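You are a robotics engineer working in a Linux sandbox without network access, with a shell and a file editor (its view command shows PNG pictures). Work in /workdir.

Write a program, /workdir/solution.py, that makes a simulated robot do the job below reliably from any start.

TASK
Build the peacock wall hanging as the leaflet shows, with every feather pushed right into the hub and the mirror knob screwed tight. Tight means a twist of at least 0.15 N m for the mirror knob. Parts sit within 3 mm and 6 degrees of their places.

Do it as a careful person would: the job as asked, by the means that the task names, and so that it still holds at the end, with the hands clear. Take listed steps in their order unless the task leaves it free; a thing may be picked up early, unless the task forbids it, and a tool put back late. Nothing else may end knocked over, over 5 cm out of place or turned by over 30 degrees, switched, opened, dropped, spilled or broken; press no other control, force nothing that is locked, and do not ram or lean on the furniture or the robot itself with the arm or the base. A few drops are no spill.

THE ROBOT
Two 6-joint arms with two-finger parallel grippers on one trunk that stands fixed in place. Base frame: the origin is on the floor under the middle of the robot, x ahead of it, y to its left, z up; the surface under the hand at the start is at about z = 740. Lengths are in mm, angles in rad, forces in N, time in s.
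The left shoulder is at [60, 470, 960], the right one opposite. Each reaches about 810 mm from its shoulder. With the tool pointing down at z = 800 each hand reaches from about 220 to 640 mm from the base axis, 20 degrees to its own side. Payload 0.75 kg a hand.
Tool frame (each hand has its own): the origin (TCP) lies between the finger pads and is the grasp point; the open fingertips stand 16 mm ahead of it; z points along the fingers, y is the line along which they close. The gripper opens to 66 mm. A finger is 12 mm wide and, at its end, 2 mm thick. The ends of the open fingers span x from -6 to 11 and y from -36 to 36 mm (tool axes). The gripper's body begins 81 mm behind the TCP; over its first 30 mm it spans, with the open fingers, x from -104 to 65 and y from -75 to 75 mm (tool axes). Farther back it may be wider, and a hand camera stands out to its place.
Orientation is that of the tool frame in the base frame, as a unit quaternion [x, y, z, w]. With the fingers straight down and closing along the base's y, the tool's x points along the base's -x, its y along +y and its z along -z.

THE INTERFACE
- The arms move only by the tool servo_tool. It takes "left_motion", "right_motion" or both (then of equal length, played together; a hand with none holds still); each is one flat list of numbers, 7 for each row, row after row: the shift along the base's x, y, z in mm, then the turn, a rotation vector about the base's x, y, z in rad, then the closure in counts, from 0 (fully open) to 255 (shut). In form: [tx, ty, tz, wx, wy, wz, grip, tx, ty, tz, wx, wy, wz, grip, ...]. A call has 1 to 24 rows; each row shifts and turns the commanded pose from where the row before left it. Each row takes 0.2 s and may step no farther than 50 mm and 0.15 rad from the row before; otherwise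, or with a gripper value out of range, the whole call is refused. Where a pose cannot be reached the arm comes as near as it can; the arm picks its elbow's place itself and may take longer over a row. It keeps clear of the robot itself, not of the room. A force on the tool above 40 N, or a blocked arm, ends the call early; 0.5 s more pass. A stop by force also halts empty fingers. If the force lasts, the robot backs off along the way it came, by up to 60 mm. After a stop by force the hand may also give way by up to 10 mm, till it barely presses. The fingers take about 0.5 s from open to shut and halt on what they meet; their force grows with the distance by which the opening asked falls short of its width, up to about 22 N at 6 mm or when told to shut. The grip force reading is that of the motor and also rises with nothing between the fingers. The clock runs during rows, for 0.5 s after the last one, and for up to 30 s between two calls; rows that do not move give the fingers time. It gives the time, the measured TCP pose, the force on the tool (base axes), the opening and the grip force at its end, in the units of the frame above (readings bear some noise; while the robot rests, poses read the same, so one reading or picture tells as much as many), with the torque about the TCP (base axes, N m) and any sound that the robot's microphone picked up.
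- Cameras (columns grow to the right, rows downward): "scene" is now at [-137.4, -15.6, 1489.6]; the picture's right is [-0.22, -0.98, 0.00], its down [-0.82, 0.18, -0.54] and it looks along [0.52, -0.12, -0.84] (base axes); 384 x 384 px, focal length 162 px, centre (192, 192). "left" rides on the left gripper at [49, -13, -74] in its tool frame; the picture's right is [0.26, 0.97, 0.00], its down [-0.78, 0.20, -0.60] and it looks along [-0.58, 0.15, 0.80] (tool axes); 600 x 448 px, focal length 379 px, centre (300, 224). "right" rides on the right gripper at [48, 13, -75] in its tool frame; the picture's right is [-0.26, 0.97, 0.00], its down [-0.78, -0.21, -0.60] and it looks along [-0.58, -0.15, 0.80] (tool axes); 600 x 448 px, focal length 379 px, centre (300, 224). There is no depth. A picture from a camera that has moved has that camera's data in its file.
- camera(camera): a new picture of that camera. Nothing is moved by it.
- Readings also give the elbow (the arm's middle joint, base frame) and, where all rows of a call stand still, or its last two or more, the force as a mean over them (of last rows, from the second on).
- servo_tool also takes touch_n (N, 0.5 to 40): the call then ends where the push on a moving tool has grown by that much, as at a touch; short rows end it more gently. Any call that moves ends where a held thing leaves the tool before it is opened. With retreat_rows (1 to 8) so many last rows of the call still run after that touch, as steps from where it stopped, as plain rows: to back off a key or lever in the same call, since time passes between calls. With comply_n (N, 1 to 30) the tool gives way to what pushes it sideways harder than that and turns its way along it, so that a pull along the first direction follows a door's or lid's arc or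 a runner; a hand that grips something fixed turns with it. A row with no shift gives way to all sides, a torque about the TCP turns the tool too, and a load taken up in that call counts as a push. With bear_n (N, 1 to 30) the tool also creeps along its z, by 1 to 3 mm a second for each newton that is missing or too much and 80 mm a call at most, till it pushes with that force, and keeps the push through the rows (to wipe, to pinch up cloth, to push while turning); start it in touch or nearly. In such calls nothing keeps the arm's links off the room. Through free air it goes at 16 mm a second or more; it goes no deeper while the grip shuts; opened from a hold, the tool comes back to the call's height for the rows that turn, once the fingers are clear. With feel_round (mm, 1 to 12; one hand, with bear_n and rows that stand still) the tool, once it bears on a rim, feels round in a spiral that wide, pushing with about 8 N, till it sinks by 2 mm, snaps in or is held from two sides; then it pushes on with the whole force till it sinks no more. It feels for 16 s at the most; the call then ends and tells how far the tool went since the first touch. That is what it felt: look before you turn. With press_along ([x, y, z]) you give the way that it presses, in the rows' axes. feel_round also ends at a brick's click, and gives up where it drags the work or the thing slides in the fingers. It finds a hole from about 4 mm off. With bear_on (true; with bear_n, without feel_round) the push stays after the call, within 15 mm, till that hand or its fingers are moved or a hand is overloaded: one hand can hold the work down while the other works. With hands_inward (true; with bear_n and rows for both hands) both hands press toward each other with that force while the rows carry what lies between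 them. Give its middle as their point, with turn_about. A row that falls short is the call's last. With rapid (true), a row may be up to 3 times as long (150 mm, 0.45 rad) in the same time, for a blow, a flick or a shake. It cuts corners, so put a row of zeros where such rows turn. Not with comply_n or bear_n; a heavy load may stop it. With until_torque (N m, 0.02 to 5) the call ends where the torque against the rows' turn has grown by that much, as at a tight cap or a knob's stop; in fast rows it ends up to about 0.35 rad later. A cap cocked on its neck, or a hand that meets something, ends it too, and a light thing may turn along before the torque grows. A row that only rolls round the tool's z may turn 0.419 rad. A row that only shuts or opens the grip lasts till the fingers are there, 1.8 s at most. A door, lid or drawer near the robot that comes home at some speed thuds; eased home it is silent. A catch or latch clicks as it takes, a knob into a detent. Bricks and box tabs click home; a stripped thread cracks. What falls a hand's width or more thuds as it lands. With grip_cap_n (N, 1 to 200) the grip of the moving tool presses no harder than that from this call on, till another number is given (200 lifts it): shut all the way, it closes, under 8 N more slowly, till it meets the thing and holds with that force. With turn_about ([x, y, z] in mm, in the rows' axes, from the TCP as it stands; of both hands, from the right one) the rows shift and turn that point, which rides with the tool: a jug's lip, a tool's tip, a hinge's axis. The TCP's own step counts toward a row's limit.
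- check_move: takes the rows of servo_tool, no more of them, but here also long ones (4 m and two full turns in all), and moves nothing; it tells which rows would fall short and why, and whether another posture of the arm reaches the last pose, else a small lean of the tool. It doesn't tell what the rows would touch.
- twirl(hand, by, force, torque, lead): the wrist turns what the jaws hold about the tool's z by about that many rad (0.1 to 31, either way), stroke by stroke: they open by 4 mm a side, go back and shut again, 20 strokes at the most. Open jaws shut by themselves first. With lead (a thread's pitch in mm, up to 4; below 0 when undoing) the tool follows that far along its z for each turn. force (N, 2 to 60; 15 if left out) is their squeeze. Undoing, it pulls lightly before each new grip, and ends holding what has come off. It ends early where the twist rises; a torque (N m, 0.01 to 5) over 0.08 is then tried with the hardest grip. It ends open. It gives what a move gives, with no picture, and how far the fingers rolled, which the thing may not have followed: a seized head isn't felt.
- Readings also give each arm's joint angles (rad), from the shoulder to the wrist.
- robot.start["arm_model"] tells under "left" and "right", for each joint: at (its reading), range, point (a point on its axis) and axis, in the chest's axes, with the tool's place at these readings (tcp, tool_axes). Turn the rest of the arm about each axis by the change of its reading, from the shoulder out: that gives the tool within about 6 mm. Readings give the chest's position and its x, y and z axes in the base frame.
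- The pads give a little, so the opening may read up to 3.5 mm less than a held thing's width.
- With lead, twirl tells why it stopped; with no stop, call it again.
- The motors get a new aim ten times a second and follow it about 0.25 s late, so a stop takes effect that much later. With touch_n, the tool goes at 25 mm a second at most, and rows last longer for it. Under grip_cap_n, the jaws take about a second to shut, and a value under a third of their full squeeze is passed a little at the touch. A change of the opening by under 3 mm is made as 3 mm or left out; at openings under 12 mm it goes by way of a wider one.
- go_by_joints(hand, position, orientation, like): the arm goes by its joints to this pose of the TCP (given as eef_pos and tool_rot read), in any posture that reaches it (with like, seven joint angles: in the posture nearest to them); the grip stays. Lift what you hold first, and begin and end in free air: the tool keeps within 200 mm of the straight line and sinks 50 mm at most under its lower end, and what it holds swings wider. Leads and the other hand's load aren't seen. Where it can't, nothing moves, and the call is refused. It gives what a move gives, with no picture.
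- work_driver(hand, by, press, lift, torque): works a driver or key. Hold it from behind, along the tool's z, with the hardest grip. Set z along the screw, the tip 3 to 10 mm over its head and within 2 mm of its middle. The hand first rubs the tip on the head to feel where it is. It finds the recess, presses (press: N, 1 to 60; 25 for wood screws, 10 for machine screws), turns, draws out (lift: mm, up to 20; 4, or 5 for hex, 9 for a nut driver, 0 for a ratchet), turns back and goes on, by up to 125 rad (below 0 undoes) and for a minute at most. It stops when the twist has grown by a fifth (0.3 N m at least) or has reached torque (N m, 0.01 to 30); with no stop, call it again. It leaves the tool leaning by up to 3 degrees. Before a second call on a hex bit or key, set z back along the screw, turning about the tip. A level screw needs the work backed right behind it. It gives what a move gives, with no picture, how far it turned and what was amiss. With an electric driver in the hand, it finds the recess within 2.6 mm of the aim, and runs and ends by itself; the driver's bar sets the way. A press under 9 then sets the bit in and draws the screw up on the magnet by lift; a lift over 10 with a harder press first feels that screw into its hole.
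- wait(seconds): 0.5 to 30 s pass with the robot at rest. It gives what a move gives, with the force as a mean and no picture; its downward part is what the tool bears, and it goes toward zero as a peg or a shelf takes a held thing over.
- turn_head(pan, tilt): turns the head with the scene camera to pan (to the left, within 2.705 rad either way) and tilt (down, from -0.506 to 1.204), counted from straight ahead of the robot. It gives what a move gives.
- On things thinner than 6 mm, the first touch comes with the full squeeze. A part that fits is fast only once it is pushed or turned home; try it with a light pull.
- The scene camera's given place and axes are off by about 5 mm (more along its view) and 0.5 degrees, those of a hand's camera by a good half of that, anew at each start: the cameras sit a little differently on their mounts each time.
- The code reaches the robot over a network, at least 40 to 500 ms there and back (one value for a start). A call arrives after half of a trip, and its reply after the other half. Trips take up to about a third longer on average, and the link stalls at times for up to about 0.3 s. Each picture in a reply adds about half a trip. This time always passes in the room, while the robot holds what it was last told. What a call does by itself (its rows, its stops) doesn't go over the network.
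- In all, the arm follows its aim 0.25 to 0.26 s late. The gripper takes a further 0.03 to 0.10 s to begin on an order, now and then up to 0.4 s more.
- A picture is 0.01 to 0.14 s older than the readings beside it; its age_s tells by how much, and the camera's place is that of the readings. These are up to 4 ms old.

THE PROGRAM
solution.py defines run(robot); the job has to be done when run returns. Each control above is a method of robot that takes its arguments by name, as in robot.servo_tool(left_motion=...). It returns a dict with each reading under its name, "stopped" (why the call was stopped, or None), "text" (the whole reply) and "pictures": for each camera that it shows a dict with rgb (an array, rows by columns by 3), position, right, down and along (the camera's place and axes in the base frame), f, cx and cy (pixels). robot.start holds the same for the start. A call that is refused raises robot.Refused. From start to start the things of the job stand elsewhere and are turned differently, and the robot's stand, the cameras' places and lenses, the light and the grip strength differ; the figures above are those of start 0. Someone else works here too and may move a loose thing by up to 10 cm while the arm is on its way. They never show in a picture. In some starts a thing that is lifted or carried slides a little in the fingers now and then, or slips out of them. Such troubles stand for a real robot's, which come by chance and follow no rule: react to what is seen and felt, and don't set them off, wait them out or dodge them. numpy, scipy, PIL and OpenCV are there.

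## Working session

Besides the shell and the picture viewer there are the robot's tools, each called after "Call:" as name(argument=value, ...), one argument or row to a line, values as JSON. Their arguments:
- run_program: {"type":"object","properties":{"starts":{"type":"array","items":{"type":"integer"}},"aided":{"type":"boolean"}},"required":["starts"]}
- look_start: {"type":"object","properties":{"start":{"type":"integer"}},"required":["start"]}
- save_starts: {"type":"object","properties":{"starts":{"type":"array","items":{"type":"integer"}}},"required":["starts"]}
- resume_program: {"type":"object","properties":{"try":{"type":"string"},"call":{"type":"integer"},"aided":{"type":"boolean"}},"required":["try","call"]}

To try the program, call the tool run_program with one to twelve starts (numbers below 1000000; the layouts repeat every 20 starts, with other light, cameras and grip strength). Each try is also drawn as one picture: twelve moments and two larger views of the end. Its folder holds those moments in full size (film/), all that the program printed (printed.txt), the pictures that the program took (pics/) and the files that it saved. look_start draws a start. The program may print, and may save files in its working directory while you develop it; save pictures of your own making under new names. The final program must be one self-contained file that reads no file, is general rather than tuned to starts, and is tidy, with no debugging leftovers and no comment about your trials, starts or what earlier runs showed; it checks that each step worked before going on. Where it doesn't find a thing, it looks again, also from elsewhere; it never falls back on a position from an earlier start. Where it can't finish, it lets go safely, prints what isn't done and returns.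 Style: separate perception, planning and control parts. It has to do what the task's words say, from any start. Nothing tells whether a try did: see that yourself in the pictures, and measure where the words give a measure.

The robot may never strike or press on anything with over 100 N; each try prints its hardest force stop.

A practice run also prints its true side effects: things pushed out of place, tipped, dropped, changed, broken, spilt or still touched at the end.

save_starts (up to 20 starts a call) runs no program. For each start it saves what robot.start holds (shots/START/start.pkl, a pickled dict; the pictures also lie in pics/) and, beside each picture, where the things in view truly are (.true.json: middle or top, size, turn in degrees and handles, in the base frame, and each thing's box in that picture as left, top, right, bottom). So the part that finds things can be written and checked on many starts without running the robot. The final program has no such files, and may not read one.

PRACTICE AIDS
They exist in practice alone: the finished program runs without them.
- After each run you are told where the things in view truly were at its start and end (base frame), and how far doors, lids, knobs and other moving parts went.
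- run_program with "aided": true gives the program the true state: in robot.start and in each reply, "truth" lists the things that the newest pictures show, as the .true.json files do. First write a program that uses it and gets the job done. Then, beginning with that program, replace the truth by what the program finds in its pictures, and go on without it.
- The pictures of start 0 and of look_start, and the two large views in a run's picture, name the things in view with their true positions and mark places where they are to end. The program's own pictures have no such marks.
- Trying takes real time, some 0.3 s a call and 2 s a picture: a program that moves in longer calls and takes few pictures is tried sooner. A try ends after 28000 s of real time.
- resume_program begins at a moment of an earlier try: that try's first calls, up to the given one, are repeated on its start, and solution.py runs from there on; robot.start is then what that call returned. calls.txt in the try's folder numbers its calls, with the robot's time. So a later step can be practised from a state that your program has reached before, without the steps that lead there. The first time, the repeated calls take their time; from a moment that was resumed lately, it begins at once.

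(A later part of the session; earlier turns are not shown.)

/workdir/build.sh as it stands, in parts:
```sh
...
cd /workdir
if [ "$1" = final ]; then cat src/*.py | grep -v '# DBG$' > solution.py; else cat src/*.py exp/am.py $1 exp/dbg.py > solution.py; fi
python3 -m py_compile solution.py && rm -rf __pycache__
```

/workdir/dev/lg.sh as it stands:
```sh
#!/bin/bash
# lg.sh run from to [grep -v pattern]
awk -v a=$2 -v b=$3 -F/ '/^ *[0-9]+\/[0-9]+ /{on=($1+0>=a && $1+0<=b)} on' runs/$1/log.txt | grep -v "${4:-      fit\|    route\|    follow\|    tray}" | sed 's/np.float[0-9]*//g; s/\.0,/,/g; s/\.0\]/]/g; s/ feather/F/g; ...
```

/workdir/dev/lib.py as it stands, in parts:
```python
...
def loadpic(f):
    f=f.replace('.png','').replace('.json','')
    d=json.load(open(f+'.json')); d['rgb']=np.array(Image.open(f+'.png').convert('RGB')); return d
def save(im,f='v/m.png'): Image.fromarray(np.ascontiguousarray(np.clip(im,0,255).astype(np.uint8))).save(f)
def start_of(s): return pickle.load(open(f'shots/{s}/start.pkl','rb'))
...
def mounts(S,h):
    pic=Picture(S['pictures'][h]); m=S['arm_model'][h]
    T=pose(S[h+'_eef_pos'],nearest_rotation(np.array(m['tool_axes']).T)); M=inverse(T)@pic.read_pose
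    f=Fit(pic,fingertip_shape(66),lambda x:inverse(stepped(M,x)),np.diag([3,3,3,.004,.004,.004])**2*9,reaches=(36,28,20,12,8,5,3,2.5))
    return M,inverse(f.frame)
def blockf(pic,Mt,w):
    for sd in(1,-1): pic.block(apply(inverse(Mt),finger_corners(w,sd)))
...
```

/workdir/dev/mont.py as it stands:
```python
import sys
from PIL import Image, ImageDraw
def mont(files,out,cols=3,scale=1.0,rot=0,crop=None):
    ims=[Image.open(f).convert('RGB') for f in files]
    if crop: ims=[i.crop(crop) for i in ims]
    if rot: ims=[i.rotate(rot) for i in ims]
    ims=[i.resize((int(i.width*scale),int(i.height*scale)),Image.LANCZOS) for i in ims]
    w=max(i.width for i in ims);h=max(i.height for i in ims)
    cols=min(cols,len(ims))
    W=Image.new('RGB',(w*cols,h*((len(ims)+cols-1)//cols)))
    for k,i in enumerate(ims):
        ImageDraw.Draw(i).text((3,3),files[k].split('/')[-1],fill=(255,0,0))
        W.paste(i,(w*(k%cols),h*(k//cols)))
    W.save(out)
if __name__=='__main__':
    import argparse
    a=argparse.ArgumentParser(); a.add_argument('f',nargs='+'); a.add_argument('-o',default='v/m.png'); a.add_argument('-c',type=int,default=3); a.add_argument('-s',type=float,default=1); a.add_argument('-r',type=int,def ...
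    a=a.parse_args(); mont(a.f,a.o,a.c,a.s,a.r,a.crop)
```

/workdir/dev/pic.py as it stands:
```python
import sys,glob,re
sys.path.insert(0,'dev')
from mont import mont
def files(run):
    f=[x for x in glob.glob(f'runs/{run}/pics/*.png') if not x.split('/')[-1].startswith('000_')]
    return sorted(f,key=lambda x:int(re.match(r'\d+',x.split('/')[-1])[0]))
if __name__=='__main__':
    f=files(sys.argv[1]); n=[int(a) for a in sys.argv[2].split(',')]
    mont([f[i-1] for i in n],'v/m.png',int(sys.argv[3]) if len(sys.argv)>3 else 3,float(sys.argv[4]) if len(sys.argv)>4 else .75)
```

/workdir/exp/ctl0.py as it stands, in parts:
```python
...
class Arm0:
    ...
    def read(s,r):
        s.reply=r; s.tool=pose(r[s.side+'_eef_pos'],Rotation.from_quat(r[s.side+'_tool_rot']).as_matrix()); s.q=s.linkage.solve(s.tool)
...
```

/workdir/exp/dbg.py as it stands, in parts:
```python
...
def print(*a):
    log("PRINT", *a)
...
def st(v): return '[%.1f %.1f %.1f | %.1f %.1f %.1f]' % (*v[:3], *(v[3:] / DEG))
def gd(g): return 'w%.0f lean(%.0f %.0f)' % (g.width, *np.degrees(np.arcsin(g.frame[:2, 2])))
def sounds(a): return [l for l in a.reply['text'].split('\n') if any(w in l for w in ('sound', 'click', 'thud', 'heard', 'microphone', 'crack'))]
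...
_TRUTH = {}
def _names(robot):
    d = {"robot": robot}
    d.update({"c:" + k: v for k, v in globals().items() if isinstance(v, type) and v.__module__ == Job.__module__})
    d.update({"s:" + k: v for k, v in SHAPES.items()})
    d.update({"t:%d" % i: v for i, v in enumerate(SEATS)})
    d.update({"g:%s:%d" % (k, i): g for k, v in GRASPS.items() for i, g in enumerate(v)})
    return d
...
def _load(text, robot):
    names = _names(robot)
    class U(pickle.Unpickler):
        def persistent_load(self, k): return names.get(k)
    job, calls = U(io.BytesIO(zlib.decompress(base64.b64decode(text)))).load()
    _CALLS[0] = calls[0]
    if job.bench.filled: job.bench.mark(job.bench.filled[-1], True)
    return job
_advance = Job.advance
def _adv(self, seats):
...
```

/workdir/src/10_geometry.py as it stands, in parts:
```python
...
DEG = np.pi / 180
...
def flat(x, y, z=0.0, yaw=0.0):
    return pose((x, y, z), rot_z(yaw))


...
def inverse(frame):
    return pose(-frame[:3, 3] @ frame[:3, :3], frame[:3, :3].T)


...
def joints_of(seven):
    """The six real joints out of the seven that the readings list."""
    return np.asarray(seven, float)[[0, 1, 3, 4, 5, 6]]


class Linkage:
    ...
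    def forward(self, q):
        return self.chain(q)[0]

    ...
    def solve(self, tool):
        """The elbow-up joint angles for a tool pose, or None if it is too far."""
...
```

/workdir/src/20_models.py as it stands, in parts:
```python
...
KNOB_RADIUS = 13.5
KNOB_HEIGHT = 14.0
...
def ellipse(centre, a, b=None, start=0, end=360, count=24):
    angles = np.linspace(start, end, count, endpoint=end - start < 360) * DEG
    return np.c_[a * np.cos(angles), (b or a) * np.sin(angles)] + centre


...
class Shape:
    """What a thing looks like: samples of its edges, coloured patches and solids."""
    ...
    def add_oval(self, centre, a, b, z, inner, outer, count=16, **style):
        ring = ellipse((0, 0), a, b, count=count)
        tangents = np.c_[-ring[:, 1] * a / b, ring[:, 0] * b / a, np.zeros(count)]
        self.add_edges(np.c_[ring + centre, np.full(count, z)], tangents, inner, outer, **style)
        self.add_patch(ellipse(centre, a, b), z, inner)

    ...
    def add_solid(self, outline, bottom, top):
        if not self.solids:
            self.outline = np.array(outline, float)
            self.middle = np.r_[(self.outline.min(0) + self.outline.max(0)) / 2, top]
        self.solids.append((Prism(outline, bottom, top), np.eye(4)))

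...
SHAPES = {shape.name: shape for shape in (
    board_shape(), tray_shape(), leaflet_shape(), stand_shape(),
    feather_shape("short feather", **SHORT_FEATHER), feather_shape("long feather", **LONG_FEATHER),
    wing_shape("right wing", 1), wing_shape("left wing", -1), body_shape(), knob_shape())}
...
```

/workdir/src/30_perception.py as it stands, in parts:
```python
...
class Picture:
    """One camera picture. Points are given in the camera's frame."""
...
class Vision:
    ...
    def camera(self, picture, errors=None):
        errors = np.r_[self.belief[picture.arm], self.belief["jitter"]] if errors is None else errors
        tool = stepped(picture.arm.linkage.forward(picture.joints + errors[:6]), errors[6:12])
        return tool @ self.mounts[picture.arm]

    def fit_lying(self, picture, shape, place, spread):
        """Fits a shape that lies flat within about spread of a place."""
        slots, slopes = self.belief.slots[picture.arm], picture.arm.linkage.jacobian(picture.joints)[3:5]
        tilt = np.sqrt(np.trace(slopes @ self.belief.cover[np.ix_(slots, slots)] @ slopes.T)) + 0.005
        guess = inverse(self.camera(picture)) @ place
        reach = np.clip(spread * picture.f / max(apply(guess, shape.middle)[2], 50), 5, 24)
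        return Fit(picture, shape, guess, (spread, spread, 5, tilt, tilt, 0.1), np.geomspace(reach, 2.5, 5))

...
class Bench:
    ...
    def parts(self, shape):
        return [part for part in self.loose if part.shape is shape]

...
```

Call:
run_program(
  starts=[0,3,9,13],
  aided=true,
)

```text
start 0: the program ran to its end; ended at 1016 s after 589 calls; force stops 0; side effects: none; picture: runs/022_start0/film.png
truly, at the start (base frame, mm): peacock board middle [408.0, -76.0, 766.0], turned 9.0 degrees; long feather middle [252.0, 247.0, 750.0], turned -91.0 degrees; short feather middle [286.0, -267.0, 750.0], turned 167.0 degrees; long feather middle [310.0, 247.0, 750.0], turned -91.0 degrees; short feather middle [300.0, -322.0, 750.0], turned 0.0 degrees; long feather middle [368.0, 246.0, 750.0], turned -91.0 degrees; short feather middle [300.0, -378.0, 750.0], turned 0.0 degrees; long feather middle [426.0, 245.0, 750.0], turned -91.0 degrees; short feather middle [300.0, -434.0, 750.0], turned 0.0 degrees; long feather middle [645.0, 282.0, 745.0], turned -51.0 degrees; peacock wing middle [411.0, -301.0, 750.0], turned -90.0 degrees; peacock wing middle [499.0, -303.0, 750.0], turned -90.0 degrees; peacock body middle [477.0, -417.0, 750.0], turned -90.0 degrees; mirror knob middle [374.0, -416.0, 752.0], turned -90.0 degrees; long feather tray middle [368.0, 246.0, 746.0], turned -91.0 degrees; peacock piece tray middle [400.0, -350.0, 746.0], turned -90.0 degrees
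truly, at the end (base frame, mm): peacock board middle [342.0, -84.0, 766.0], turned 10.0 degrees; long feather middle [334.0, -45.0, 755.0], turned 101.0 degrees; short feather middle [398.0, -85.0, 755.0], turned 43.0 degrees; long feather middle [390.0, -53.0, 755.0], turned 63.0 degrees; short feather middle [360.0, -65.0, 755.0], turned 83.0 degrees; long feather middle [285.0, -72.0, 755.0], turned 137.0 degrees; short feather middle [318.0, -72.0, 755.0], turned 119.0 degrees; long feather middle [261.0, -125.0, 755.0], turned 177.0 degrees; short feather middle [288.0, -104.0, 755.0], turned 157.0 degrees; long feather middle [429.0, -97.0, 755.0], turned 22.0 degrees; peacock wing middle [411.0, -301.0, 750.0], turned -90.0 degrees; peacock wing middle [499.0, -303.0, 750.0], turned -90.0 degrees; peacock body middle [477.0, -417.0, 750.0], turned -90.0 degrees; long feather tray middle [368.0, 246.0, 746.0], turned -91.0 degrees; peacock piece tray middle [400.0, -350.0, 746.0], turned -90.0 degrees
 296/097 PRINT Setback: the board does not show
 308/100 PRINT Setback: stopped in row 3 (left hand): the held thing left the tool; the commanded pose is now the measured one
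 343/109 PRINT Setback: the board does not show
 363/115 PRINT Setback: the board does not show
 403/129 PRINT Setback: the board does not show
 417/135 PRINT Setback: the board does not show
 444/145 PRINT Setback: the board does not show
 458/151 PRINT Setback: the board does not show
 483/160 PRINT Setback: the board does not show
 499/167 PRINT Setback: the board does not show
 524/176 PRINT Setback: the board does not show
 540/183 PRINT Setback: the board does not show
 565/192 PRINT Setback: the board does not show
 581/199 PRINT Setback: the board does not show
 589/203 PRINT CRASH Traceback (most recent call last):
  File "solution.py", line 2080, in run
    _run(_Spy(robot))
    ~~~~^^^^^^^^^^^^^
  File "solution.py", line 2017, in run
    job.build()
    ~~~~~~~~~^^
  File "solution.py", line 2010, in build
    self.find_board()
    ~~~~~~~~~~~~~~~^^
  File "solution.py", line 1847, in find_board
    raise Setback("the board does not show")
<run_path>.Setback: the board does not show

{'approach': 1} moves 22 [589, 203] real 911 cpu 82

start 3: the program ran to its end; ended at 920 s after 509 calls; force stops 0; side effects: none; picture: runs/022_start3/film.png
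truly, at the start (base frame, mm): peacock board middle [481.0, 7.0, 766.0], turned 5.0 degrees; long feather middle [369.0, 314.0, 750.0], turned -82.0 degrees; short feather middle [400.0, -266.0, 750.0], turned 0.0 degrees; long feather middle [427.0, 322.0, 750.0], turned -82.0 degrees; short feather middle [400.0, -322.0, 750.0], turned 0.0 degrees; long feather middle [484.0, 330.0, 750.0], turned -82.0 degrees; short feather middle [400.0, -378.0, 750.0], turned 0.0 degrees; long feather middle [542.0, 338.0, 750.0], turned -82.0 degrees; short feather middle [400.0, -434.0, 750.0], turned 0.0 degrees; long feather middle [599.0, 346.0, 750.0], turned -82.0 degrees; peacock wing middle [487.0, -268.0, 750.0], turned -176.0 degrees; peacock wing middle [599.0, -303.0, 750.0], turned -90.0 degrees; peacock body middle [577.0, -417.0, 750.0], turned -90.0 degrees; mirror knob middle [474.0, -416.0, 752.0], turned -90.0 degrees; long feather tray middle [484.0, 330.0, 746.0], turned -82.0 degrees; peacock piece tray middle [500.0, -350.0, 746.0], turned -90.0 degrees
truly, at the end (base frame, mm): peacock board middle [381.0, 56.0, 766.0], turned 6.0 degrees; long feather middle [324.0, 71.0, 755.0], turned 135.0 degrees; short feather middle [437.0, 50.0, 755.0], turned 39.0 degrees; long feather middle [432.0, 83.0, 755.0], turned 57.0 degrees; short feather middle [400.0, 74.0, 755.0], turned 78.0 degrees; long feather middle [467.0, 36.0, 755.0], turned 17.0 degrees; short feather middle [327.0, 37.0, 755.0], turned 157.0 degrees; long feather middle [376.0, 96.0, 755.0], turned 97.0 degrees; short feather middle [357.0, 69.0, 755.0], turned 116.0 degrees; long feather middle [300.0, 17.0, 755.0], turned 176.0 degrees; peacock wing middle [357.0, -8.0, 770.0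], turned 6.0 degrees; peacock wing middle [418.0, -2.0, 770.0], turned 6.0 degrees; peacock body middle [385.0, 26.0, 780.0], turned 6.0 degrees; mirror knob middle [474.0, -416.0, 752.0], turned -90.0 degrees; long feather tray middle [484.0, 330.0, 746.0], turned -82.0 degrees; peacock piece tray middle [500.0, -350.0, 746.0], turned -90.0 degrees
 374/113 PRINT Setback: the board does not show
 459/142 PRINT Setback: the board does not show
 498/155 PRINT Setback: no part for the next seat is in reach
 500/156 PRINT Setback: no part for the next seat is in reach
 502/157 PRINT Setback: no part for the next seat is in reach
 504/158 PRINT Setback: no part for the next seat is in reach
 506/159 PRINT Setback: no part for the next seat is in reach
{'press short feather': 1, 'enter left wing': 1, 'press left wing': 4, 'approach': 1} moves 24 [509, 160] real 849 cpu 37

start 9: the program ran to its end; ended at 1044 s after 667 calls; force stops 0; side effects: none; picture: runs/022_start9/film.png
truly, at the start (base frame, mm): peacock board middle [397.0, -26.0, 766.0], turned 168.0 degrees; long feather middle [276.0, 405.0, 750.0], turned -98.0 degrees; short feather middle [291.0, -228.0, 750.0], turned 169.0 degrees; long feather middle [334.0, 398.0, 750.0], turned -98.0 degrees; short feather middle [282.0, -275.0, 750.0], turned 0.0 degrees; long feather middle [391.0, 390.0, 750.0], turned -98.0 degrees; short feather middle [282.0, -331.0, 750.0], turned 0.0 degrees; long feather middle [449.0, 382.0, 750.0], turned -98.0 degrees; short feather middle [283.0, -387.0, 750.0], turned 0.0 degrees; long feather middle [634.0, 363.0, 745.0], turned -101.0 degrees; peacock wing middle [407.0, -301.0, 750.0], turned 90.0 degrees; peacock wing middle [473.0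, -227.0, 750.0], turned 83.0 degrees; peacock body middle [459.0, -369.0, 750.0], turned -90.0 degrees; mirror knob middle [357.0, -368.0, 752.0], turned -90.0 degrees; long feather tray middle [391.0, 390.0, 746.0], turned -98.0 degrees; peacock piece tray middle [382.0, -302.0, 746.0], turned -90.0 degrees
truly, at the end (base frame, mm): peacock board middle [343.0, -30.0, 766.0], turned 165.0 degrees; long feather middle [391.0, -67.0, 755.0], turned -66.0 degrees; short feather middle [316.0, -43.0, 755.0], turned -123.0 degrees; long feather middle [282.0, -38.0, 755.0], turned -145.0 degrees; short feather middle [359.0, -54.0, 755.0], turned -87.0 degrees; long feather middle [331.0, -74.0, 755.0], turned -104.0 degrees; short feather middle [400.0, -33.0, 755.0], turned -46.0 degrees; long feather middle [268.0, 19.0, 755.0], turned 177.0 degrees; short feather middle [289.0, -6.0, 755.0], turned -161.0 degrees; long feather middle [431.0, -23.0, 755.0], turned -25.0 degrees; peacock wing middle [388.0, 22.0, 770.0], turned 165.0 degrees; peacock wing middle [328.0, 38.0, 770.0], turned 165.0 degrees; peacock body middle [459.0, -369.0, 750.0], turned -90.0 degrees; mirror knob middle [357.0, -368.0, 752.0], turned -90.0 degrees; peacock piece tray middle [382.0, -302.0, 746.0], turned -90.0 degrees; long feather tray middle [391.0, 390.0, 746.0], turned -98.0 degrees
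s not show
 603/182 PRINT Setback: the board does not show
 627/189 PRINT Setback: the board does not show
 656/198 PRINT Setback: the board does not show
 665/201 PRINT Setback: no part for the next seat is in reach
 667/202 PRINT Setback: no part for the next seat is in reach
 667/202 PRINT CRASH ^^^^^^^^^^^^^^^^
  File "solution.py", line 2069, in _adv
    _dump(self); _advance(self, seats)
                 ~~~~~~~~^^^^^^^^^^^^^
  File "solution.py", line 1958, in advance
    self.find_board()
    ~~~~~~~~~~~~~~~^^
  File "solution.py", line 1844, in find_board
    picture = self.look_at(board.place[:3, 3], height, turn + swing, arm and [arm])
  File "solution.py", line 1826, in look_at
    return self.use(arm).look_at(point, height, turn)
           ~~~~~~~~~~~~~~~~~~~~~^^^^^^^^^^^^^^^^^^^^^
  File "solution.py", line 1573, in look_at
    self.travel(tool)
    ~~~~~~~~~~~^^^^^^
  File "solution.py", line 1554, in travel
    path = self.planner.route(self.arm, tool, load)
  File "solution.py", line 1382, in route
    log("    route", height, radius, round(best[0]))  # DBG
                                     ~~~~~^^^^^^^^^
OverflowError: cannot convert float infinity to integer

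{} moves 30 [667, 202] real 1026 cpu 54

start 13: the program ran to its end; ended at 1317 s after 665 calls; force stops 0; side effects: none; picture: runs/022_start13/film.png
truly, at the start (base frame, mm): peacock board middle [379.0, -107.0, 766.0], turned -166.0 degrees; long feather middle [259.0, 271.0, 750.0], turned -98.0 degrees; short feather middle [312.0, -330.0, 750.0], turned 151.0 degrees; long feather middle [317.0, 264.0, 750.0], turned -98.0 degrees; short feather middle [292.0, -383.0, 750.0], turned 2.0 degrees; long feather middle [374.0, 256.0, 750.0], turned -98.0 degrees; short feather middle [294.0, -439.0, 750.0], turned 2.0 degrees; long feather middle [432.0, 248.0, 750.0], turned -98.0 degrees; short feather middle [296.0, -495.0, 750.0], turned 2.0 degrees; long feather middle [489.0, 241.0, 750.0], turned -98.0 degrees; peacock wing middle [407.0, -320.0, 750.0], turned 2.0 degrees; peacock wing middle [480.0, -405.0, 750.0], turned -74.0 degrees; peacock body middle [472.0, -472.0, 750.0], turned -88.0 degrees; mirror knob middle [369.0, -475.0, 752.0], turned -88.0 degrees; peacock piece tray middle [393.0, -408.0, 746.0], turned -88.0 degrees; long feather tray middle [374.0, 256.0, 746.0], turned -98.0 degrees
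truly, at the end (base frame, mm): peacock board middle [384.0, -83.0, 766.0], turned -166.0 degrees; long feather middle [459.0, -35.0, 755.0], turned 2.0 degrees; long feather middle [442.0, -89.0, 755.0], turned -36.0 degrees; long feather middle [336.0, -116.0, 755.0], turned -116.0 degrees; long feather middle [394.0, -122.0, 755.0], turned -76.0 degrees; short feather middle [328.0, -83.0, 755.0], turned -136.0 degrees; long feather middle [296.0, -73.0, 755.0], turned -157.0 degrees; peacock wing middle [400.0, -15.0, 770.0], turned -167.0 degrees; peacock wing middle [339.0, -30.0, 770.0], turned -167.0 degrees; peacock body middle [376.0, -54.0, 780.0], turned -166.0 degrees; mirror knob middle [369.0, -475.0, 752.0], turned -88.0 degrees; peacock piece tray middle [393.0, -408.0, 746.0], turned -88.0 degrees; long feather tray middle [374.0, 256.0, 746.0], turned -98.0 degrees
 153/053 PRINT Setback: the board does not show
 202/068 PRINT Setback: the board does not show
 251/083 PRINT Setback: the board does not show
 300/098 PRINT Setback: the board does not show
 369/117 PRINT Setback: the board does not show
{'enter left wing': 2, 'enter body': 1, 'approach': 22} moves 41 [665, 224] real 1080 cpu 41
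```

```bash
cd /workdir && for r in 0 3 9 13; do echo "== $r"; grep "follow board" runs/022_start$r/log.txt | awk '{printf "%s:%d/%d ", substr($1,index($1,"/")+1), $4, $5}' | fold -w 4000 | awk '{for(i=1;i<=NF;i+=4) printf "%s ", $i; print ""}'; done; dev/lg.sh 022_start0 285 345 "      fit\|route\|tray" 150
```

```text
== 0
004:304/348 010:223/361 020:239/259 027:53/56 034:56/56 041:56/67 048:181/229 052:409/557 056:304/465 063:207/267 070:341/446 074:551/802 081:201/271 088:132/217 092:350/469 096:440/1195 121:293/485 125:438/971 129:517/1270 135:540/1265 142:364/889 148:355/887 154:130/218 158:456/1078 165:460/1079 171:140/230 175:456/1195 182:465/1197 188:447/1156 192:536/1247 199:527/1227 203:547/1236 
== 3
004:324/357 010:311/365 016:265/310 020:275/309 027:120/127 034:184/227 038:102/110 045:58/60 052:120/132 056:414/553 060:369/513 064:374/512 068:429/472 075:154/174 082:236/285 086:580/707 093:162/228 100:151/212 104:527/806 108:481/759 120:30/34 127:463/632 131:421/573 135:425/583 142:133/267 149:189/244 153:291/445 158:1098/1423 
== 9
004:274/316 010:308/339 016:248/266 023:81/84 030:95/101 037:97/108 048:168/205 052:429/535 056:410/461 063:21/30 072:132/176 079:43/52 086:186/248 096:133/210 100:481/736 107:97/150 111:470/671 115:449/841 122:110/163 136:248/579 145:112/212 162:433/831 176:338/689 195:389/722 199:639/1058 
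== 13
004:246/279 010:291/321 019:59/61 026:128/143 033:53/67 037:268/328 044:73/75 048:388/440 060:153/189 067:74/87 076:203/284 083:0/2 092:254/352 104:516/795 108:803/1088 124:95/107 131:151/182 135:142/200 142:186/264 146:148/226 153:364/465 157:357/451 165:971/1354 177:971/1346 189:973/1348 201:983/1359 213:974/1340 224:974/1345 
 288/093 follow board 211 500
 290/094 follow board 327 881
 292/095 follow board 471 1106
 294/096 follow board 440 1195
 296/097 follow board 521 1251
 296/097 PRINT Setback: the board does not show
 296/097 MOVE left longF [620.2 322.1 740.0 | 0.0 0.0 -51.4] w7 lean(20 -12) cost 9.4 [301.5 105.9 740.0 | -0.0 -0.0 -120]
 299/098 observe [('longF', [652, 280, 750], -52)]
 301/099 follow longF 80 87
 303/099 down [1.1 0.5 0.9 | -0.1 -0.5 0] 25
 304/099 grip 5.9 7
 306/100 in hand 40 40 [0.5 -1.0 3.2 | -10.7 0.8 0.9] 5.9
 308/100 STOP time: 523.8
left_eef_pos: [579, 320.8, 880.4]
left_tool_rot: [0.879, -0.422, 0.109, 0.194]
left_ft_force: [-0.7, -0.4, -0.6]
left_wrist_torque: [0.07, -0.05, 0.05]
left_gripper_width: 0.0
left_gripper_force: 15.7
left_joint angles: [0.122, 0.672, 0, 1.229, 0.476, 1.194, 2.199]
left_elbow: [292.1, 441.8, 1158]
right_eef_pos: [272.3, -466.4, 957.8]
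right_tool_rot: [0.015, 1, 0.017, -0.009]
right_ft_force: [1.3, 0, 2]
right_wrist_torque: [0.02, 0.06, -0.02]
right_gripper_width: 66.0
right_gripper_force: 0.0
right_joint angles: [-0.016, -0.417, 0, 2.332, 0.037, 1.244, 0]
right_elbow: [-7.1, -469, 1257.9]
left joints allow a turn about the tool's z of: [5.236, -0.873]
chest position: [-0.1, -0, 959.7]
chest axes: [[1, 0, 0], [0, 1, 0], [0, 0, 1]]
head pan, tilt: [-0.002, 0.909]
heard: thud
stopped in row 3 (left hand): the held thing left the tool; the commanded pose is now the measured one
 308/100 PRINT Setback: stopped in row 3 (left hand): the held thing left the tool; the commanded pose is now the measured one
 311/101 observe [('longF', [625, 333, 750], -79)]
 311/101 MOVE left longF [615.4 384.8 739.8 | 0.0 0.0 -79.2] w7 lean(0 -0) cost 5.6 [229.1 3.5 740.0 | 0.0 0.0 30]
 313/102 observe [('longF', [624, 333, 750], -79)]
 315/103 follow longF 100 114
 317/103 down [-0.6 -0.2 0.2 | -0.3 0.1 0.1] 25
 318/103 grip 5.9 7
 320/104 in hand 54 60 [0.4 0.6 1.1 | 0.7 0.1 0.1] 5.9
 324/105 in hand 48 61 [-0.0 0.3 -0.3 | 0.3 -0.2 -0.3] 5.9
 329/105 MOVE right longF [229.1 3.2 740.0 | 0.0 0.0 30.2] w30 lean(0 -0) cost 0.1 seat 4
 333/106 observe [('longF', [273, 30, 750], 31)]
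 335/107 follow longF 126 152
 337/107 down [1.0 1.1 1.4 | 0.1 -0.3 -0.1] 42
 338/107 grip 28.8 30.4
 340/108 in hand 110 140 [0.7 0.4 -0.6 | -0.1 -0.1 -0.6] 28.8
 343/109 in hand 115 140 [0.1 -0.0 0.1 | 0.2 0.2 0] 28.8
 343/109 follow board 302 766
 343/109 PRINT Setback: the board does not show
 345/110 in hand 119 140 [-0.1 -0.0 -0.1 | 0.1 -0.1 -0] 28.8
```

```bash
cd /workdir && python3 dev/pic.py 022_start0 97,109,200,203 2 0.9
```

```text
(no output)
```

View /workdir/v/m.png

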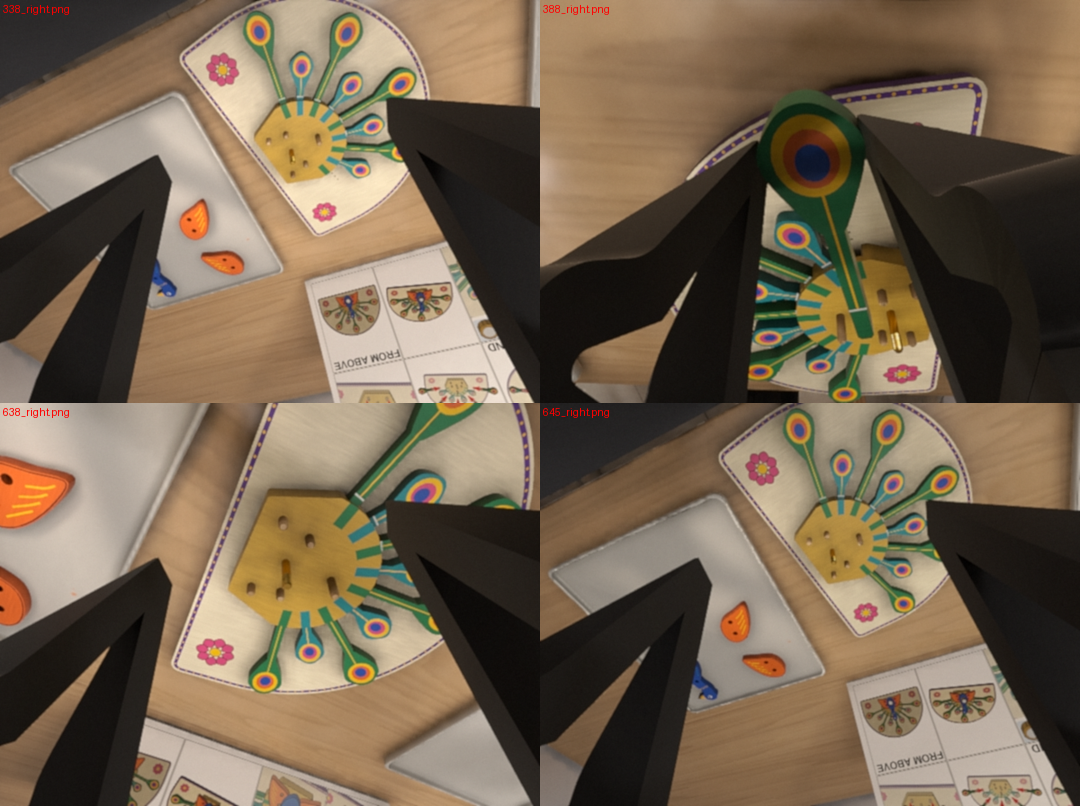

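```bash
cd /workdir && dev/lg.sh 022_start13 555 585 "route\|tray" 150 | head -32; echo; dev/lg.sh 022_start3 395 500 "route\|tray\|follow\|in hand\|fit [lsrb]" 150 | head -50
```

```text
 557/184 fit knob 0.88 28 71 [359.1 -474.0 739.0 | -0.0 -0.0 -0]
 557/184 follow knob 29 71
 557/184 observe []
 557/184 RETRY approach
 560/185 fit knob 0.74 71 81 [362.1 -470.1 739.0 | -0.1 0.0 0]
 560/185 observe [('knob', [361, -472, 758], 0)]
 562/186 follow board 981 1360
 562/186 board cost 0.0 []
 562/186 MOVE right knob [361.5 -471.9 744.1 | 0.0 0.0 -0] w27 lean(0 -0) cost 0.0 seat 12
 565/187 fit knob 0.87 26 71 [359.9 -473.7 739.0 | 0.0 -0.0 -0]
 565/187 follow knob 24 71
 565/187 observe []
 565/187 RETRY approach
 568/188 fit knob 0.74 71 81 [362.8 -470.4 739.7 | -0.1 0.0 0]
 568/188 observe [('knob', [362, -472, 758], 0)]
 570/189 follow board 973 1348
 570/189 board cost 0.0 []
 570/189 MOVE right knob [361.0 -471.9 744.2 | 0.0 0.0 -0] w27 lean(0 -0) cost 0.0 seat 12
 573/190 fit knob 0.86 28 69 [359.9 -473.3 738.6 | -0.0 -0.0 -0]
 573/190 follow knob 27 69
 573/190 observe []
 573/190 RETRY approach
 576/191 fit knob 0.73 67 81 [362.4 -469.9 738.9 | -0.0 0.1 -0]
 576/191 observe [('knob', [362, -472, 758], 0)]
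 578/192 follow board 980 1352
 578/192 board cost 0.0 []
 578/192 MOVE right knob [361.2 -472.0 744.1 | 0.0 0.0 -0] w27 lean(0 -0) cost 0.0 seat 12
 581/193 fit knob 0.83 26 71 [360.9 -473.4 739.6 | -0.0 -0.0 -0]
 581/193 follow knob 25 71
 581/193 observe []
 581/193 RETRY approach
 584/194 fit knob 0.74 80 81 [363.2 -470.3 739.5 | -0.1 0.0 -0]

 397/119 sight [33.8 -2.9 73.0 | -0.4 -0.2 0.1] board moved [0.1 -0.1 -0.0 | 0.0 0.0 0.2]
 399/120 sight [30.5 -1.5 7.2 | 0.2 -2.1 -0.6] board moved [-0.7 -0.5 0.0 | 0.0 0.0 0.7]
 401/121 sight [10.5 -0.7 -1.0 | 0.3 -1.6 1.1] board moved [0.4 1.1 0.0 | 0.0 0.0 -0.7]
 404/122 sight [-1.3 -0.2 -1.1 | -0.2 -0.6 -0] board moved [-1.0 -0.3 0.0 | 0.0 0.0 -0.2]
 409/123 check longF 119 141
 409/123 review longF [-0.5 -0.2 -0.9 | 0.0 0.0 0.1]
 409/123 board cost 0.0 []
 409/123 MOVE right left wing [456.9 -285.7 745.2 | -0.0 -0.0 -176.2] w40 lean(-0 0) cost 0.0 seat 10
 412/124 fit knob 0.25 11 76 [477.2 -283.3 741.8 | 0.0 0.0 0]
 412/124 fit knob 0.34 0 5 [581.2 -318.6 741.0 | 0.0 0.0 0]
 412/124 observe [('left wing', [488, -268, 755], -176)]
 416/125 down [-0.6 -2.0 -1.5 | -0.3 0.4 -0.1] 58
 417/125 grip 39.2 40
 422/127 sight [-2.6 -0.6 50.6 | -1.1 -0.5 0.2] board moved [1.6 1.3 -0.1 | 0.0 0.0 -0.1]
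 424/128 sight [0.8 -2.4 13.6 | -0.4 -0.4 -0.4] board moved [-0.3 0.0 -0.0 | 0.0 0.0 0]
 426/129 sight [2.3 0.2 10.9 | -0.2 -1.1 0.2] board moved [0.3 -0.2 0.0 | 0.0 0.0 -0]
 426/129 RETRY enter left wing
 428/130 sight [0.2 -0.2 14.8 | -1.4 -0.6 0.2] board moved [-0.1 0.0 -0.0 | 0.0 0.0 -0]
 430/131 sight [-0.7 -1.5 3.3 | -0.9 -1.7 0] board moved [0.1 0.4 0.1 | 0.0 0.0 -0]
 432/132 sight [-0.5 -1.1 1.3 | -1.1 -1.1 0.2] board moved [-0.1 -0.4 -0.1 | 0.0 0.0 -0]
 432/132 RETRY press left wing
 434/133 sight [-0.2 -1.0 2.4 | -0.3 -1.8 -0.1] board moved [0.0 0.5 -0.0 | 0.0 0.0 0]
 434/133 RETRY press left wing
 436/134 sight [-0.1 -1.1 2.8 | -0.2 -1.8 -0.2] board moved [0.6 0.0 -0.0 | 0.0 0.0 0]
 436/134 RETRY press left wing
 438/135 sight [0.0 -1.3 3.1 | 0.1 -1.5 -0.6] board moved [-0.4 0.1 -0.0 | 0.0 0.0 0]
 438/135 RETRY press left wing
 443/136 check left wing 61 104
 443/136 review left wing [-0.2 -0.2 -0.7 | -0.0 0.0 -0.5]
 443/136 MOVE right right wing [616.2 -270.2 745.0 | 0.0 0.0 -89.5] w40 lean(0 0) cost 0.0 seat 9
 446/137 fit knob 0.35 84 84 [468.3 -417.3 742.8 | 0.1 -0.1 -0]
 446/137 observe [('right wing', [597, -301, 755], -90), ('knob', [469, -417, 758], 0)]
 450/138 down [2.6 1.2 1.5 | 0.2 -0.5 0.1] 58
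 451/138 grip 39.2 40
 455/140 sight [-1.0 4.1 51.2 | 0.3 -0.4 0.2] board moved [-0.7 -0.4 0.0 | 0.0 0.0 -0.2]
 457/141 sight [-1.1 0.4 13.5 | 0.7 -0.0 0.1] board moved [0.2 0.4 0.0 | 0.0 0.0 -0.1]
 459/142 PRINT Setback: the board does not show
 464/143 check right wing 95 115
 464/143 review right wing [0.1 -0.1 -0.7 | 0.0 -0.0 -0.4]
 464/143 board cost 0.0 []
 464/143 MOVE right body [562.4 -415.0 745.5 | 0.0 0.0 -89.8] w40 lean(0 -0) cost 0.0 seat 11
 467/144 fit knob 0.65 71 81 [470.1 -413.5 740.2 | -0.0 -0.1 -0]
 467/144 fit knob 0.3 0 17 [454.9 -486.0 741.0 | 0.0 0.0 0]
 467/144 observe [('body', [576, -415, 756], -90), ('knob', [472, -414, 757], 0)]
 471/145 down [-0.8 -0.2 -0.3 | -0.1 0.4 0.2] 58
 472/145 grip 38.8 40
 477/147 sight [-0.7 2.4 42.3 | -0.1 0.1 0.5] board moved [0.2 0.1 0.0 | 0.0 0.0 -0.2]
 479/148 sight [-1.1 1.0 24.2 | -0.1 0.0 -0.1] board moved [0.1 0.4 0.0 | 0.0 0.0 -0]
 481/149 sight [-0.2 -0.0 12.6 | -0.2 0.3 -0.2] board moved [0.1 0.1 0.0 | 0.0 0.0 -0]
 483/150 sight [-0.4 -0.3 13.3 | -0.5 0.2 0.1] board moved [-0.4 0.2 -0.0 | 0.0 0.0 0.1]
```

```bash
cd /workdir && python3 - <<'EOF'
import sys
sys.path.insert(0,'dev')
from pic import files
from PIL import Image
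import numpy as np, cv2
ims=[]
for run,n in (('022_start13',184),('022_start13',185),('022_start3',137),('022_start3',144),('022_start3',155),('022_start3',142)):
    ims.append(np.array(Image.open(files(run)[n-1]).convert('RGB').resize((450,336))))
Image.fromarray(np.vstack([np.hstack(ims[:3]),np.hstack(ims[3:])])).save('v/m.png')
EOF
dev/lg.sh 022_start3 486 502 "route\|tray\|in hand\|fit [lsrb]" 150 | head -30
```

```text
 487/152 follow board 152 209
 487/152 sight [-0.3 -0.1 0.1 | 0.1 -0.1 0.1] board moved [0.1 0.0 -0.0 | 0.0 0.0 -0]
 492/153 follow board 291 445
 492/153 check body 106 113
 492/153 review body [-0.3 -0.2 0.3 | 0.0 -0.0 0.1]
 492/153 board cost 0.0 []
 492/153 MOVE right knob [472.5 -413.4 743.0 | 0.0 0.0 -0] w27 lean(0 -0) cost 0.0 seat 12
 495/154 fit knob 0.85 59 74 [471.9 -413.4 737.3 | -0.0 -0.0 -0]
 495/154 observe [('knob', [474, -413, 756], 0)]
 495/154 RETRY approach
 495/154 board cost 0.0 []
 498/155 follow board 1073 1397
 498/155 board cost 0.0 []
 498/155 board cost 0.0 []
 498/155 PRINT Setback: no part for the next seat is in reach
 498/155 board cost 0.0 []
 500/156 follow board 1097 1423
 500/156 board cost 0.0 []
 500/156 board cost 0.0 []
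 500/156 PRINT Setback: no part for the next seat is in reach
 500/156 board cost 0.0 []
 502/157 follow board 1089 1427
 502/157 board cost 0.0 []
 502/157 board cost 0.0 []
 502/157 PRINT Setback: no part for the next seat is in reach
 502/157 board cost 0.0 []
```

View /workdir/v/m.png

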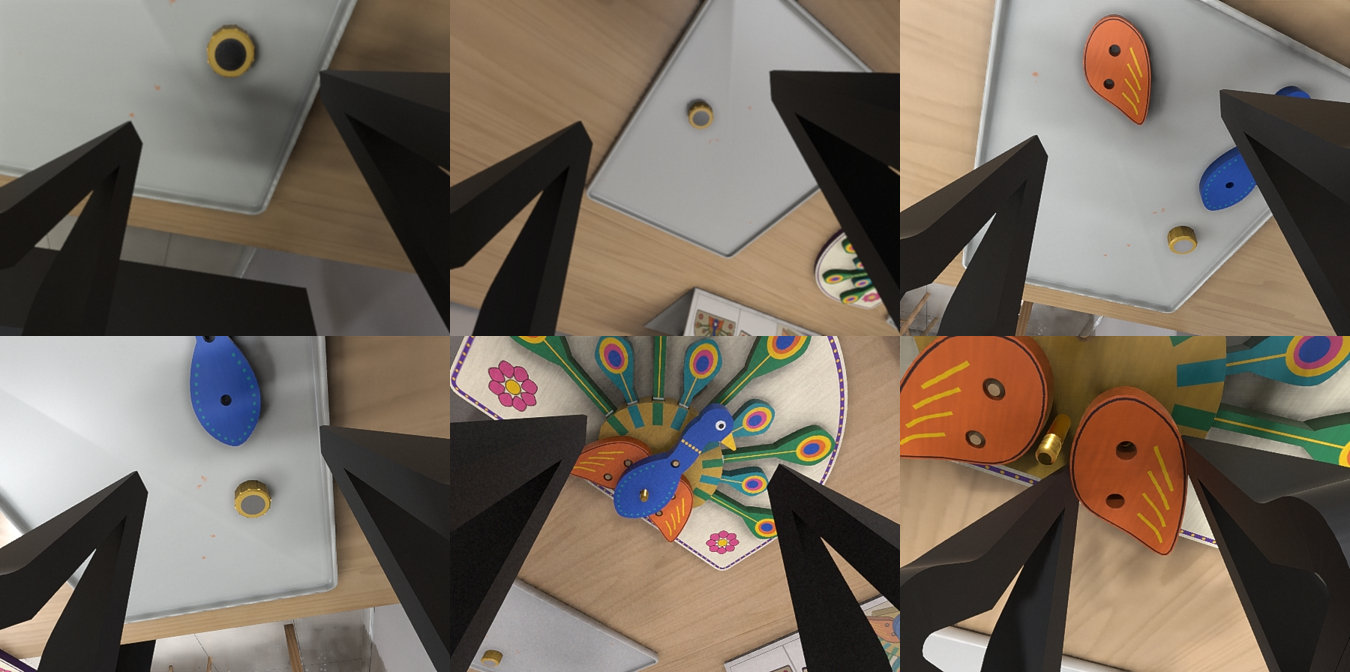

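```bash
cd /workdir && python3 - <<'EOF'
import sys
sys.path.insert(0,'dev')
from pic import files
from PIL import Image
import numpy as np, cv2
ims=[]
for run,n,c in (('022_start13',184,(309,68)),('022_start13',185,(333,152)),('022_start3',137,(377,320)),('022_start3',144,(337,218)),('022_start3',154,None)):
    a=np.array(Image.open(files(run)[n-1]).convert('RGB'))
    if c is None:
        f=a.astype(float); m=(f[...,0]-f[...,2]>90)&(f[...,1]>0.72*f[...,0])&(f[...,2]<0.45*f[...,0]); ys,xs=np.nonzero(m); c=(int(np.median(xs)),int(np.median(ys))); print(c)
    ims.append(cv2.resize(a[max(0,c[1]-50):max(0,c[1]-50)+100,c[0]-50:c[0]+50],(400,400),interpolation=cv2.INTER_CUBIC))
f=files('017_start13'); a=np.array(Image.open(f[-4]).convert('RGB')); ims.append(cv2.resize(a[0:400,130:530],(400,400)))
Image.fromarray(np.vstack([np.hstack(ims[:3]),np.hstack(ims[3:])])).save('v/m.png')
EOF
```

```text
(283, 70)
```

View /workdir/v/m.png

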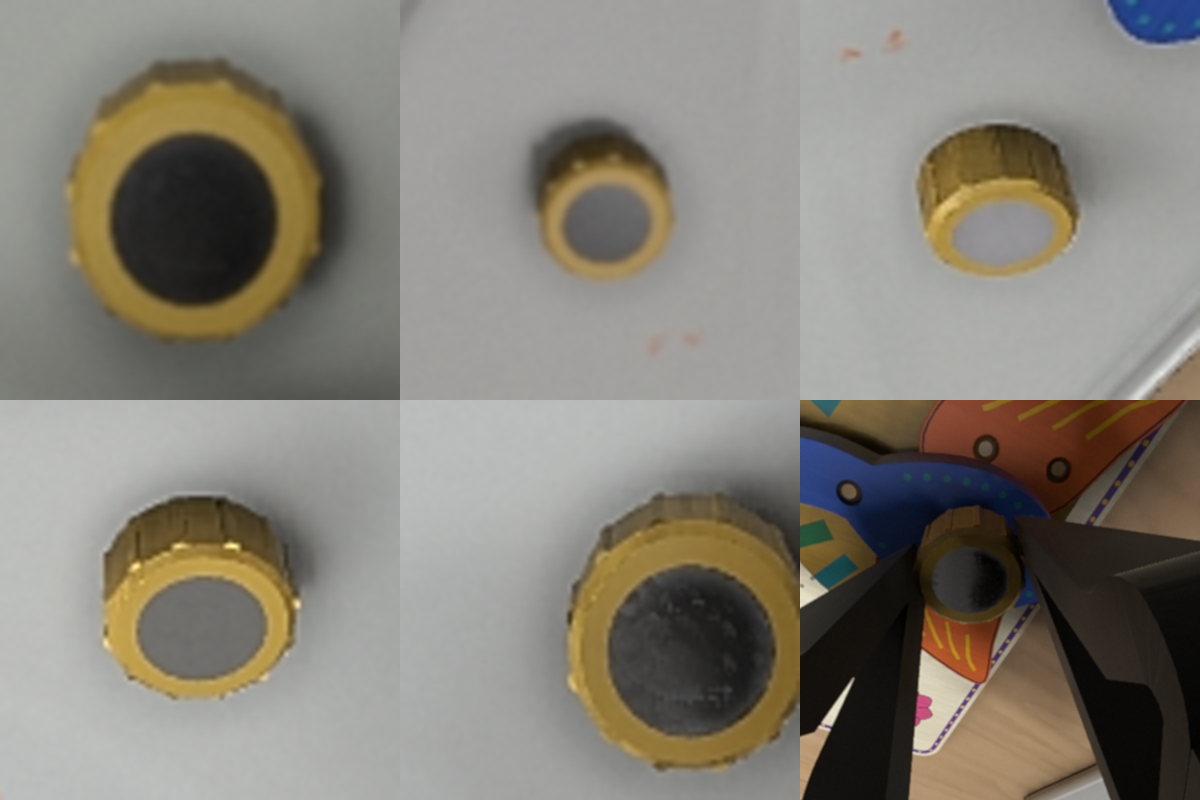

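```bash
cd /workdir && cat dev/lib.py | head -40; f=$(ls runs/022_start13/pics/*right.json | tail -1); cat $f | tr -d ' \n' | cut -c1-500; echo; ls runs/022_start13 | tr '\n' ' '; grep -h "knob" shots/3/pics/*scene.true.json -A12 | tr -d ' \n' | cut -c1-300
```

```text
import pickle,sys,json,glob,time
from PIL import Image
for _f in sorted(glob.glob('src/*.py')): exec(compile(open(_f).read(),_f,'exec'))
np.set_printoptions(precision=2, suppress=True, linewidth=190)
def loadpic(f):
    f=f.replace('.png','').replace('.json','')
    d=json.load(open(f+'.json')); d['rgb']=np.array(Image.open(f+'.png').convert('RGB')); return d
def save(im,f='v/m.png'): Image.fromarray(np.ascontiguousarray(np.clip(im,0,255).astype(np.uint8))).save(f)
def start_of(s): return pickle.load(open(f'shots/{s}/start.pkl','rb'))
def draw(pic,items,s=1,mask=True):
    im=pic.rgb.copy()
    if mask:
        e=cv2.morphologyEx(pic.blocked,cv2.MORPH_GRADIENT,np.ones((2,2)))>0; im[e]=(0,255,255)
    im=cv2.resize(im,None,fx=s,fy=s,interpolation=cv2.INTER_CUBIC).clip(0,255).astype(np.uint8)
    for shape,frame in items:
        e=visible_edges(pic,shape,frame)
        for uv in pic.project(apply(frame,e['point'])): cv2.circle(im,tuple((uv*s*16-8).astype(int)),int(10+4*s),(255,0,255),-1,cv2.LINE_AA,4)
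    return im
def tile(ims,c):
    ims=list(ims); h=max(i.shape[0] for i in ims); w=max(i.shape[1] for i in ims)
    ims=[np.pad(i,((0,h-i.shape[0]),(0,w-i.shape[1]),(0,0))) for i in ims]
    while len(ims)%c: ims.append(np.zeros_like(ims[0]))
    return np.vstack([np.hstack(ims[i:i+c]) for i in range(0,len(ims),c)])
def truth_pose(t,name=None):
    n={'peacock board':'board','peacock body':'body','mirror knob':'knob'}.get(t['name'],t['name'])
    if n=='peacock wing': n=name or 'right wing'
    if n not in SHAPES: return None,None
    sh=SHAPES[n]; R=rot_z(t['yaw']*DEG); c=np.array(t['centre'],float)-R@np.r_[sh.middle[:2],0]; c[2]=t['foot_top_z'][0]+(10 if n=='board' else 0)
    return n,pose(c,R)
def mounts(S,h):
    pic=Picture(S['pictures'][h]); m=S['arm_model'][h]
    T=pose(S[h+'_eef_pos'],nearest_rotation(np.array(m['tool_axes']).T)); M=inverse(T)@pic.read_pose
    f=Fit(pic,fingertip_shape(66),lambda x:inverse(stepped(M,x)),np.diag([3,3,3,.004,.004,.004])**2*9,reaches=(36,28,20,12,8,5,3,2.5))
    return M,inverse(f.frame)
def blockf(pic,Mt,w):
    for sd in(1,-1): pic.block(apply(inverse(Mt),finger_corners(w,sd)))
def log(*a): pass
def desc(T): return '[%.1f %.1f %.1f | %.1f %.1f %.1f]'%(*T[:3,3],*(rotvec(T)/DEG))
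{"position":[293.7,-120.0,962.8],"right":[-0.5969,0.8015,0.036],"down":[0.6503,0.4571,0.6068],"along":[0.4699,0.3857,-0.794],"f":378.6,"cx":300.0,"cy":224.0,"age_s":0.042}

calls.txt film film.png log.txt pics printed.txt solution.py state_125.bin state_138.bin state_163.bin state_188.bin state_212.bin state_237.bin state_261.bin state_286.bin state_29.bin state_310.bin state_336.bin state_354.bin state_380.bin state_405.bin state_429.bin state_461.bin state_491.bin state_493.bin state_501.bin state_509.bin state_517.bin state_52.bin state_525.bin state_533.bin state_541.bin state_549.bin state_557.bin state_565.bin state_573.bin state_581.bin state_589.bin state_597.bin state_605.bin state_613.bin state_621.bin state_629.bin state_637.bin state_645.bin state_653.bin state_76.bin state_99.bin truth.pkl {"time_s":0.0,"things":[{"name":"peacockboard","centre":[481.0,7.0,766.0],"size":[296.0,206.0,53.0],"yaw":5.0,"tilt":0,"foot_top_z":[740.0,793.0],"box":[158,145,205,193]},{"name":"longfeather","centre":[369.0,314.0,750.0],"size":[106.0,30.0,10.0],"yaw":-82.0,"tilt":0,"foot_top_z":[745.0,755.0],"box"
```

```bash
cd /workdir && cat > dev/rp.py <<'EOF'
exec(open('dev/lib.py').read())
import io, zlib, base64, re
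sys.path.insert(0,'dev')
from pic import files
def st(v): return '[%.1f %.1f %.1f | %.1f %.1f %.1f]' % (*v[:3], *(v[3:] / DEG))
def gd(g): return 'w%.0f lean(%.0f %.0f)' % (g.width, *np.degrees(np.arcsin(g.frame[:2, 2])))
_CALLS=[0,0]
_d=open('exp/dbg.py').read(); exec(_d[_d.index('def _names'):_d.index('_advance =')])
def states(run): return sorted(int(re.findall(r'\d+',f)[-1]) for f in glob.glob(f'runs/{run}/state_*.bin'))
def job_at(run,call): return _load(open(f'runs/{run}/state_{max(s for s in states(run) if s<=call)}.bin').read(),None)
def shot(run,n,job,opening=66):
    f=files(run)[n-1]; side='left' if 'left' in f else 'right'; arm=[a for a in job.hands if a.side==side][0]
    S=start_of(int(run.split('start')[1])%20); p=Picture(loadpic(f)); p.arm=arm
    given=inverse(arm.linkage.forward(joints_of(S[side+'_joint angles'])))@Picture(S['pictures'][side]).read_pose
    p.joints=arm.linkage.solve(p.read_pose@inverse(given)); blockf(p,job.vision.mounts[arm],opening); return p
EOF
cat > /tmp/t.py <<'EOF'
exec(open('dev/rp.py').read())
def knob(ro,ri,dz):
    shape = Shape("knob"); shape.round = True
    shape.add_solid(ellipse((0, 0), KNOB_RADIUS), 0, KNOB_HEIGHT)
    shape.add_oval((0, 0), ro, ro, KNOB_HEIGHT-1, "gold", "grey", count=36, wall=KNOB_HEIGHT-1)
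    shape.add_oval((0, 0), ri, ri, KNOB_HEIGHT+dz, "mirror", "gold", count=48)
    return shape
cases=[('022_start13',184,557,(369,-475)),('022_start13',185,557,(369,-475)),('022_start3',137,446,(474,-416)),('022_start3',144,467,(474,-416)),('022_start3',154,495,(474,-416))]
D=[]
for run,n,call,xy in cases:
    job=job_at(run,call); p=shot(run,n,job); k=job.bench.parts(SHAPES['knob'])[0].place; D.append((job,p,flat(*k[:2,3],745)))
for ro,ri,dz in [(12.9,9.5,0),(13.2,9,0),(13.4,9,0),(13.2,8.8,0),(13.2,9,0.5),(13.2,9,1),(13.4,9,0.5),(13,9,.5)]:
    sh=knob(ro,ri,dz); out=[]
    for job,p,k in D:
        f=job.vision.fit_lying(p,sh,k,6); out.append('%d/%d z%.1f'%(f.matched,f.expected,(job.vision.camera(p)@f.frame)[2,3]))
    print(ro,ri,dz,out)
EOF
python3 /tmp/t.py
```

```text
Traceback (most recent call last):
  File "/tmp/t.py", line 11, in <module>
    job=job_at(run,call); p=shot(run,n,job); k=job.bench.parts(SHAPES['knob'])[0].place; D.append((job,p,flat(*k[:2,3],745)))
                                               ~~~~~~~~~~~~~~~~~~~~~~~~~~~~~~~^^^
IndexError: list index out of range
```

```bash
cd /workdir && sed -i 's/k=job.bench.parts(SHAPES\[.knob.\])\[0\].place; D.append((job,p,flat(\*k\[:2,3\],745)))/D.append((job,p,flat(*((361,-472) if "13" in run else (471,-414)),745)))/' /tmp/t.py && python3 /tmp/t.py
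```

```text
12.9 9.5 0 ['40/50 z733.8', '39/62 z742.1', '65/65 z742.2', '50/63 z740.6', '48/52 z737.9']
13.2 9 0 ['45/56 z740.6', '62/62 z740.5', '65/65 z742.9', '63/63 z742.8', '52/56 z745.7']
13.4 9 0 ['50/59 z740.1', '62/64 z740.3', '65/65 z742.7', '63/64 z742.4', '52/59 z745.6']
13.2 8.8 0 ['48/55 z743.3', '62/62 z741.6', '65/65 z744.1', '63/63 z744.8', '51/55 z748.8']
13.2 9 0.5 ['49/55 z740.0', '62/62 z740.3', '64/65 z742.6', '63/63 z742.1', '52/56 z745.1']
13.2 9 1 ['46/55 z739.3', '59/62 z740.2', '51/65 z742.6', '56/63 z741.7', '52/56 z744.7']
13.4 9 0.5 ['49/59 z739.7', '60/64 z740.2', '53/65 z742.7', '59/64 z741.9', '52/59 z745.2']
13 9 0.5 ['46/52 z740.0', '62/62 z740.4', '65/65 z742.7', '63/63 z742.4', '50/53 z745.4']
```

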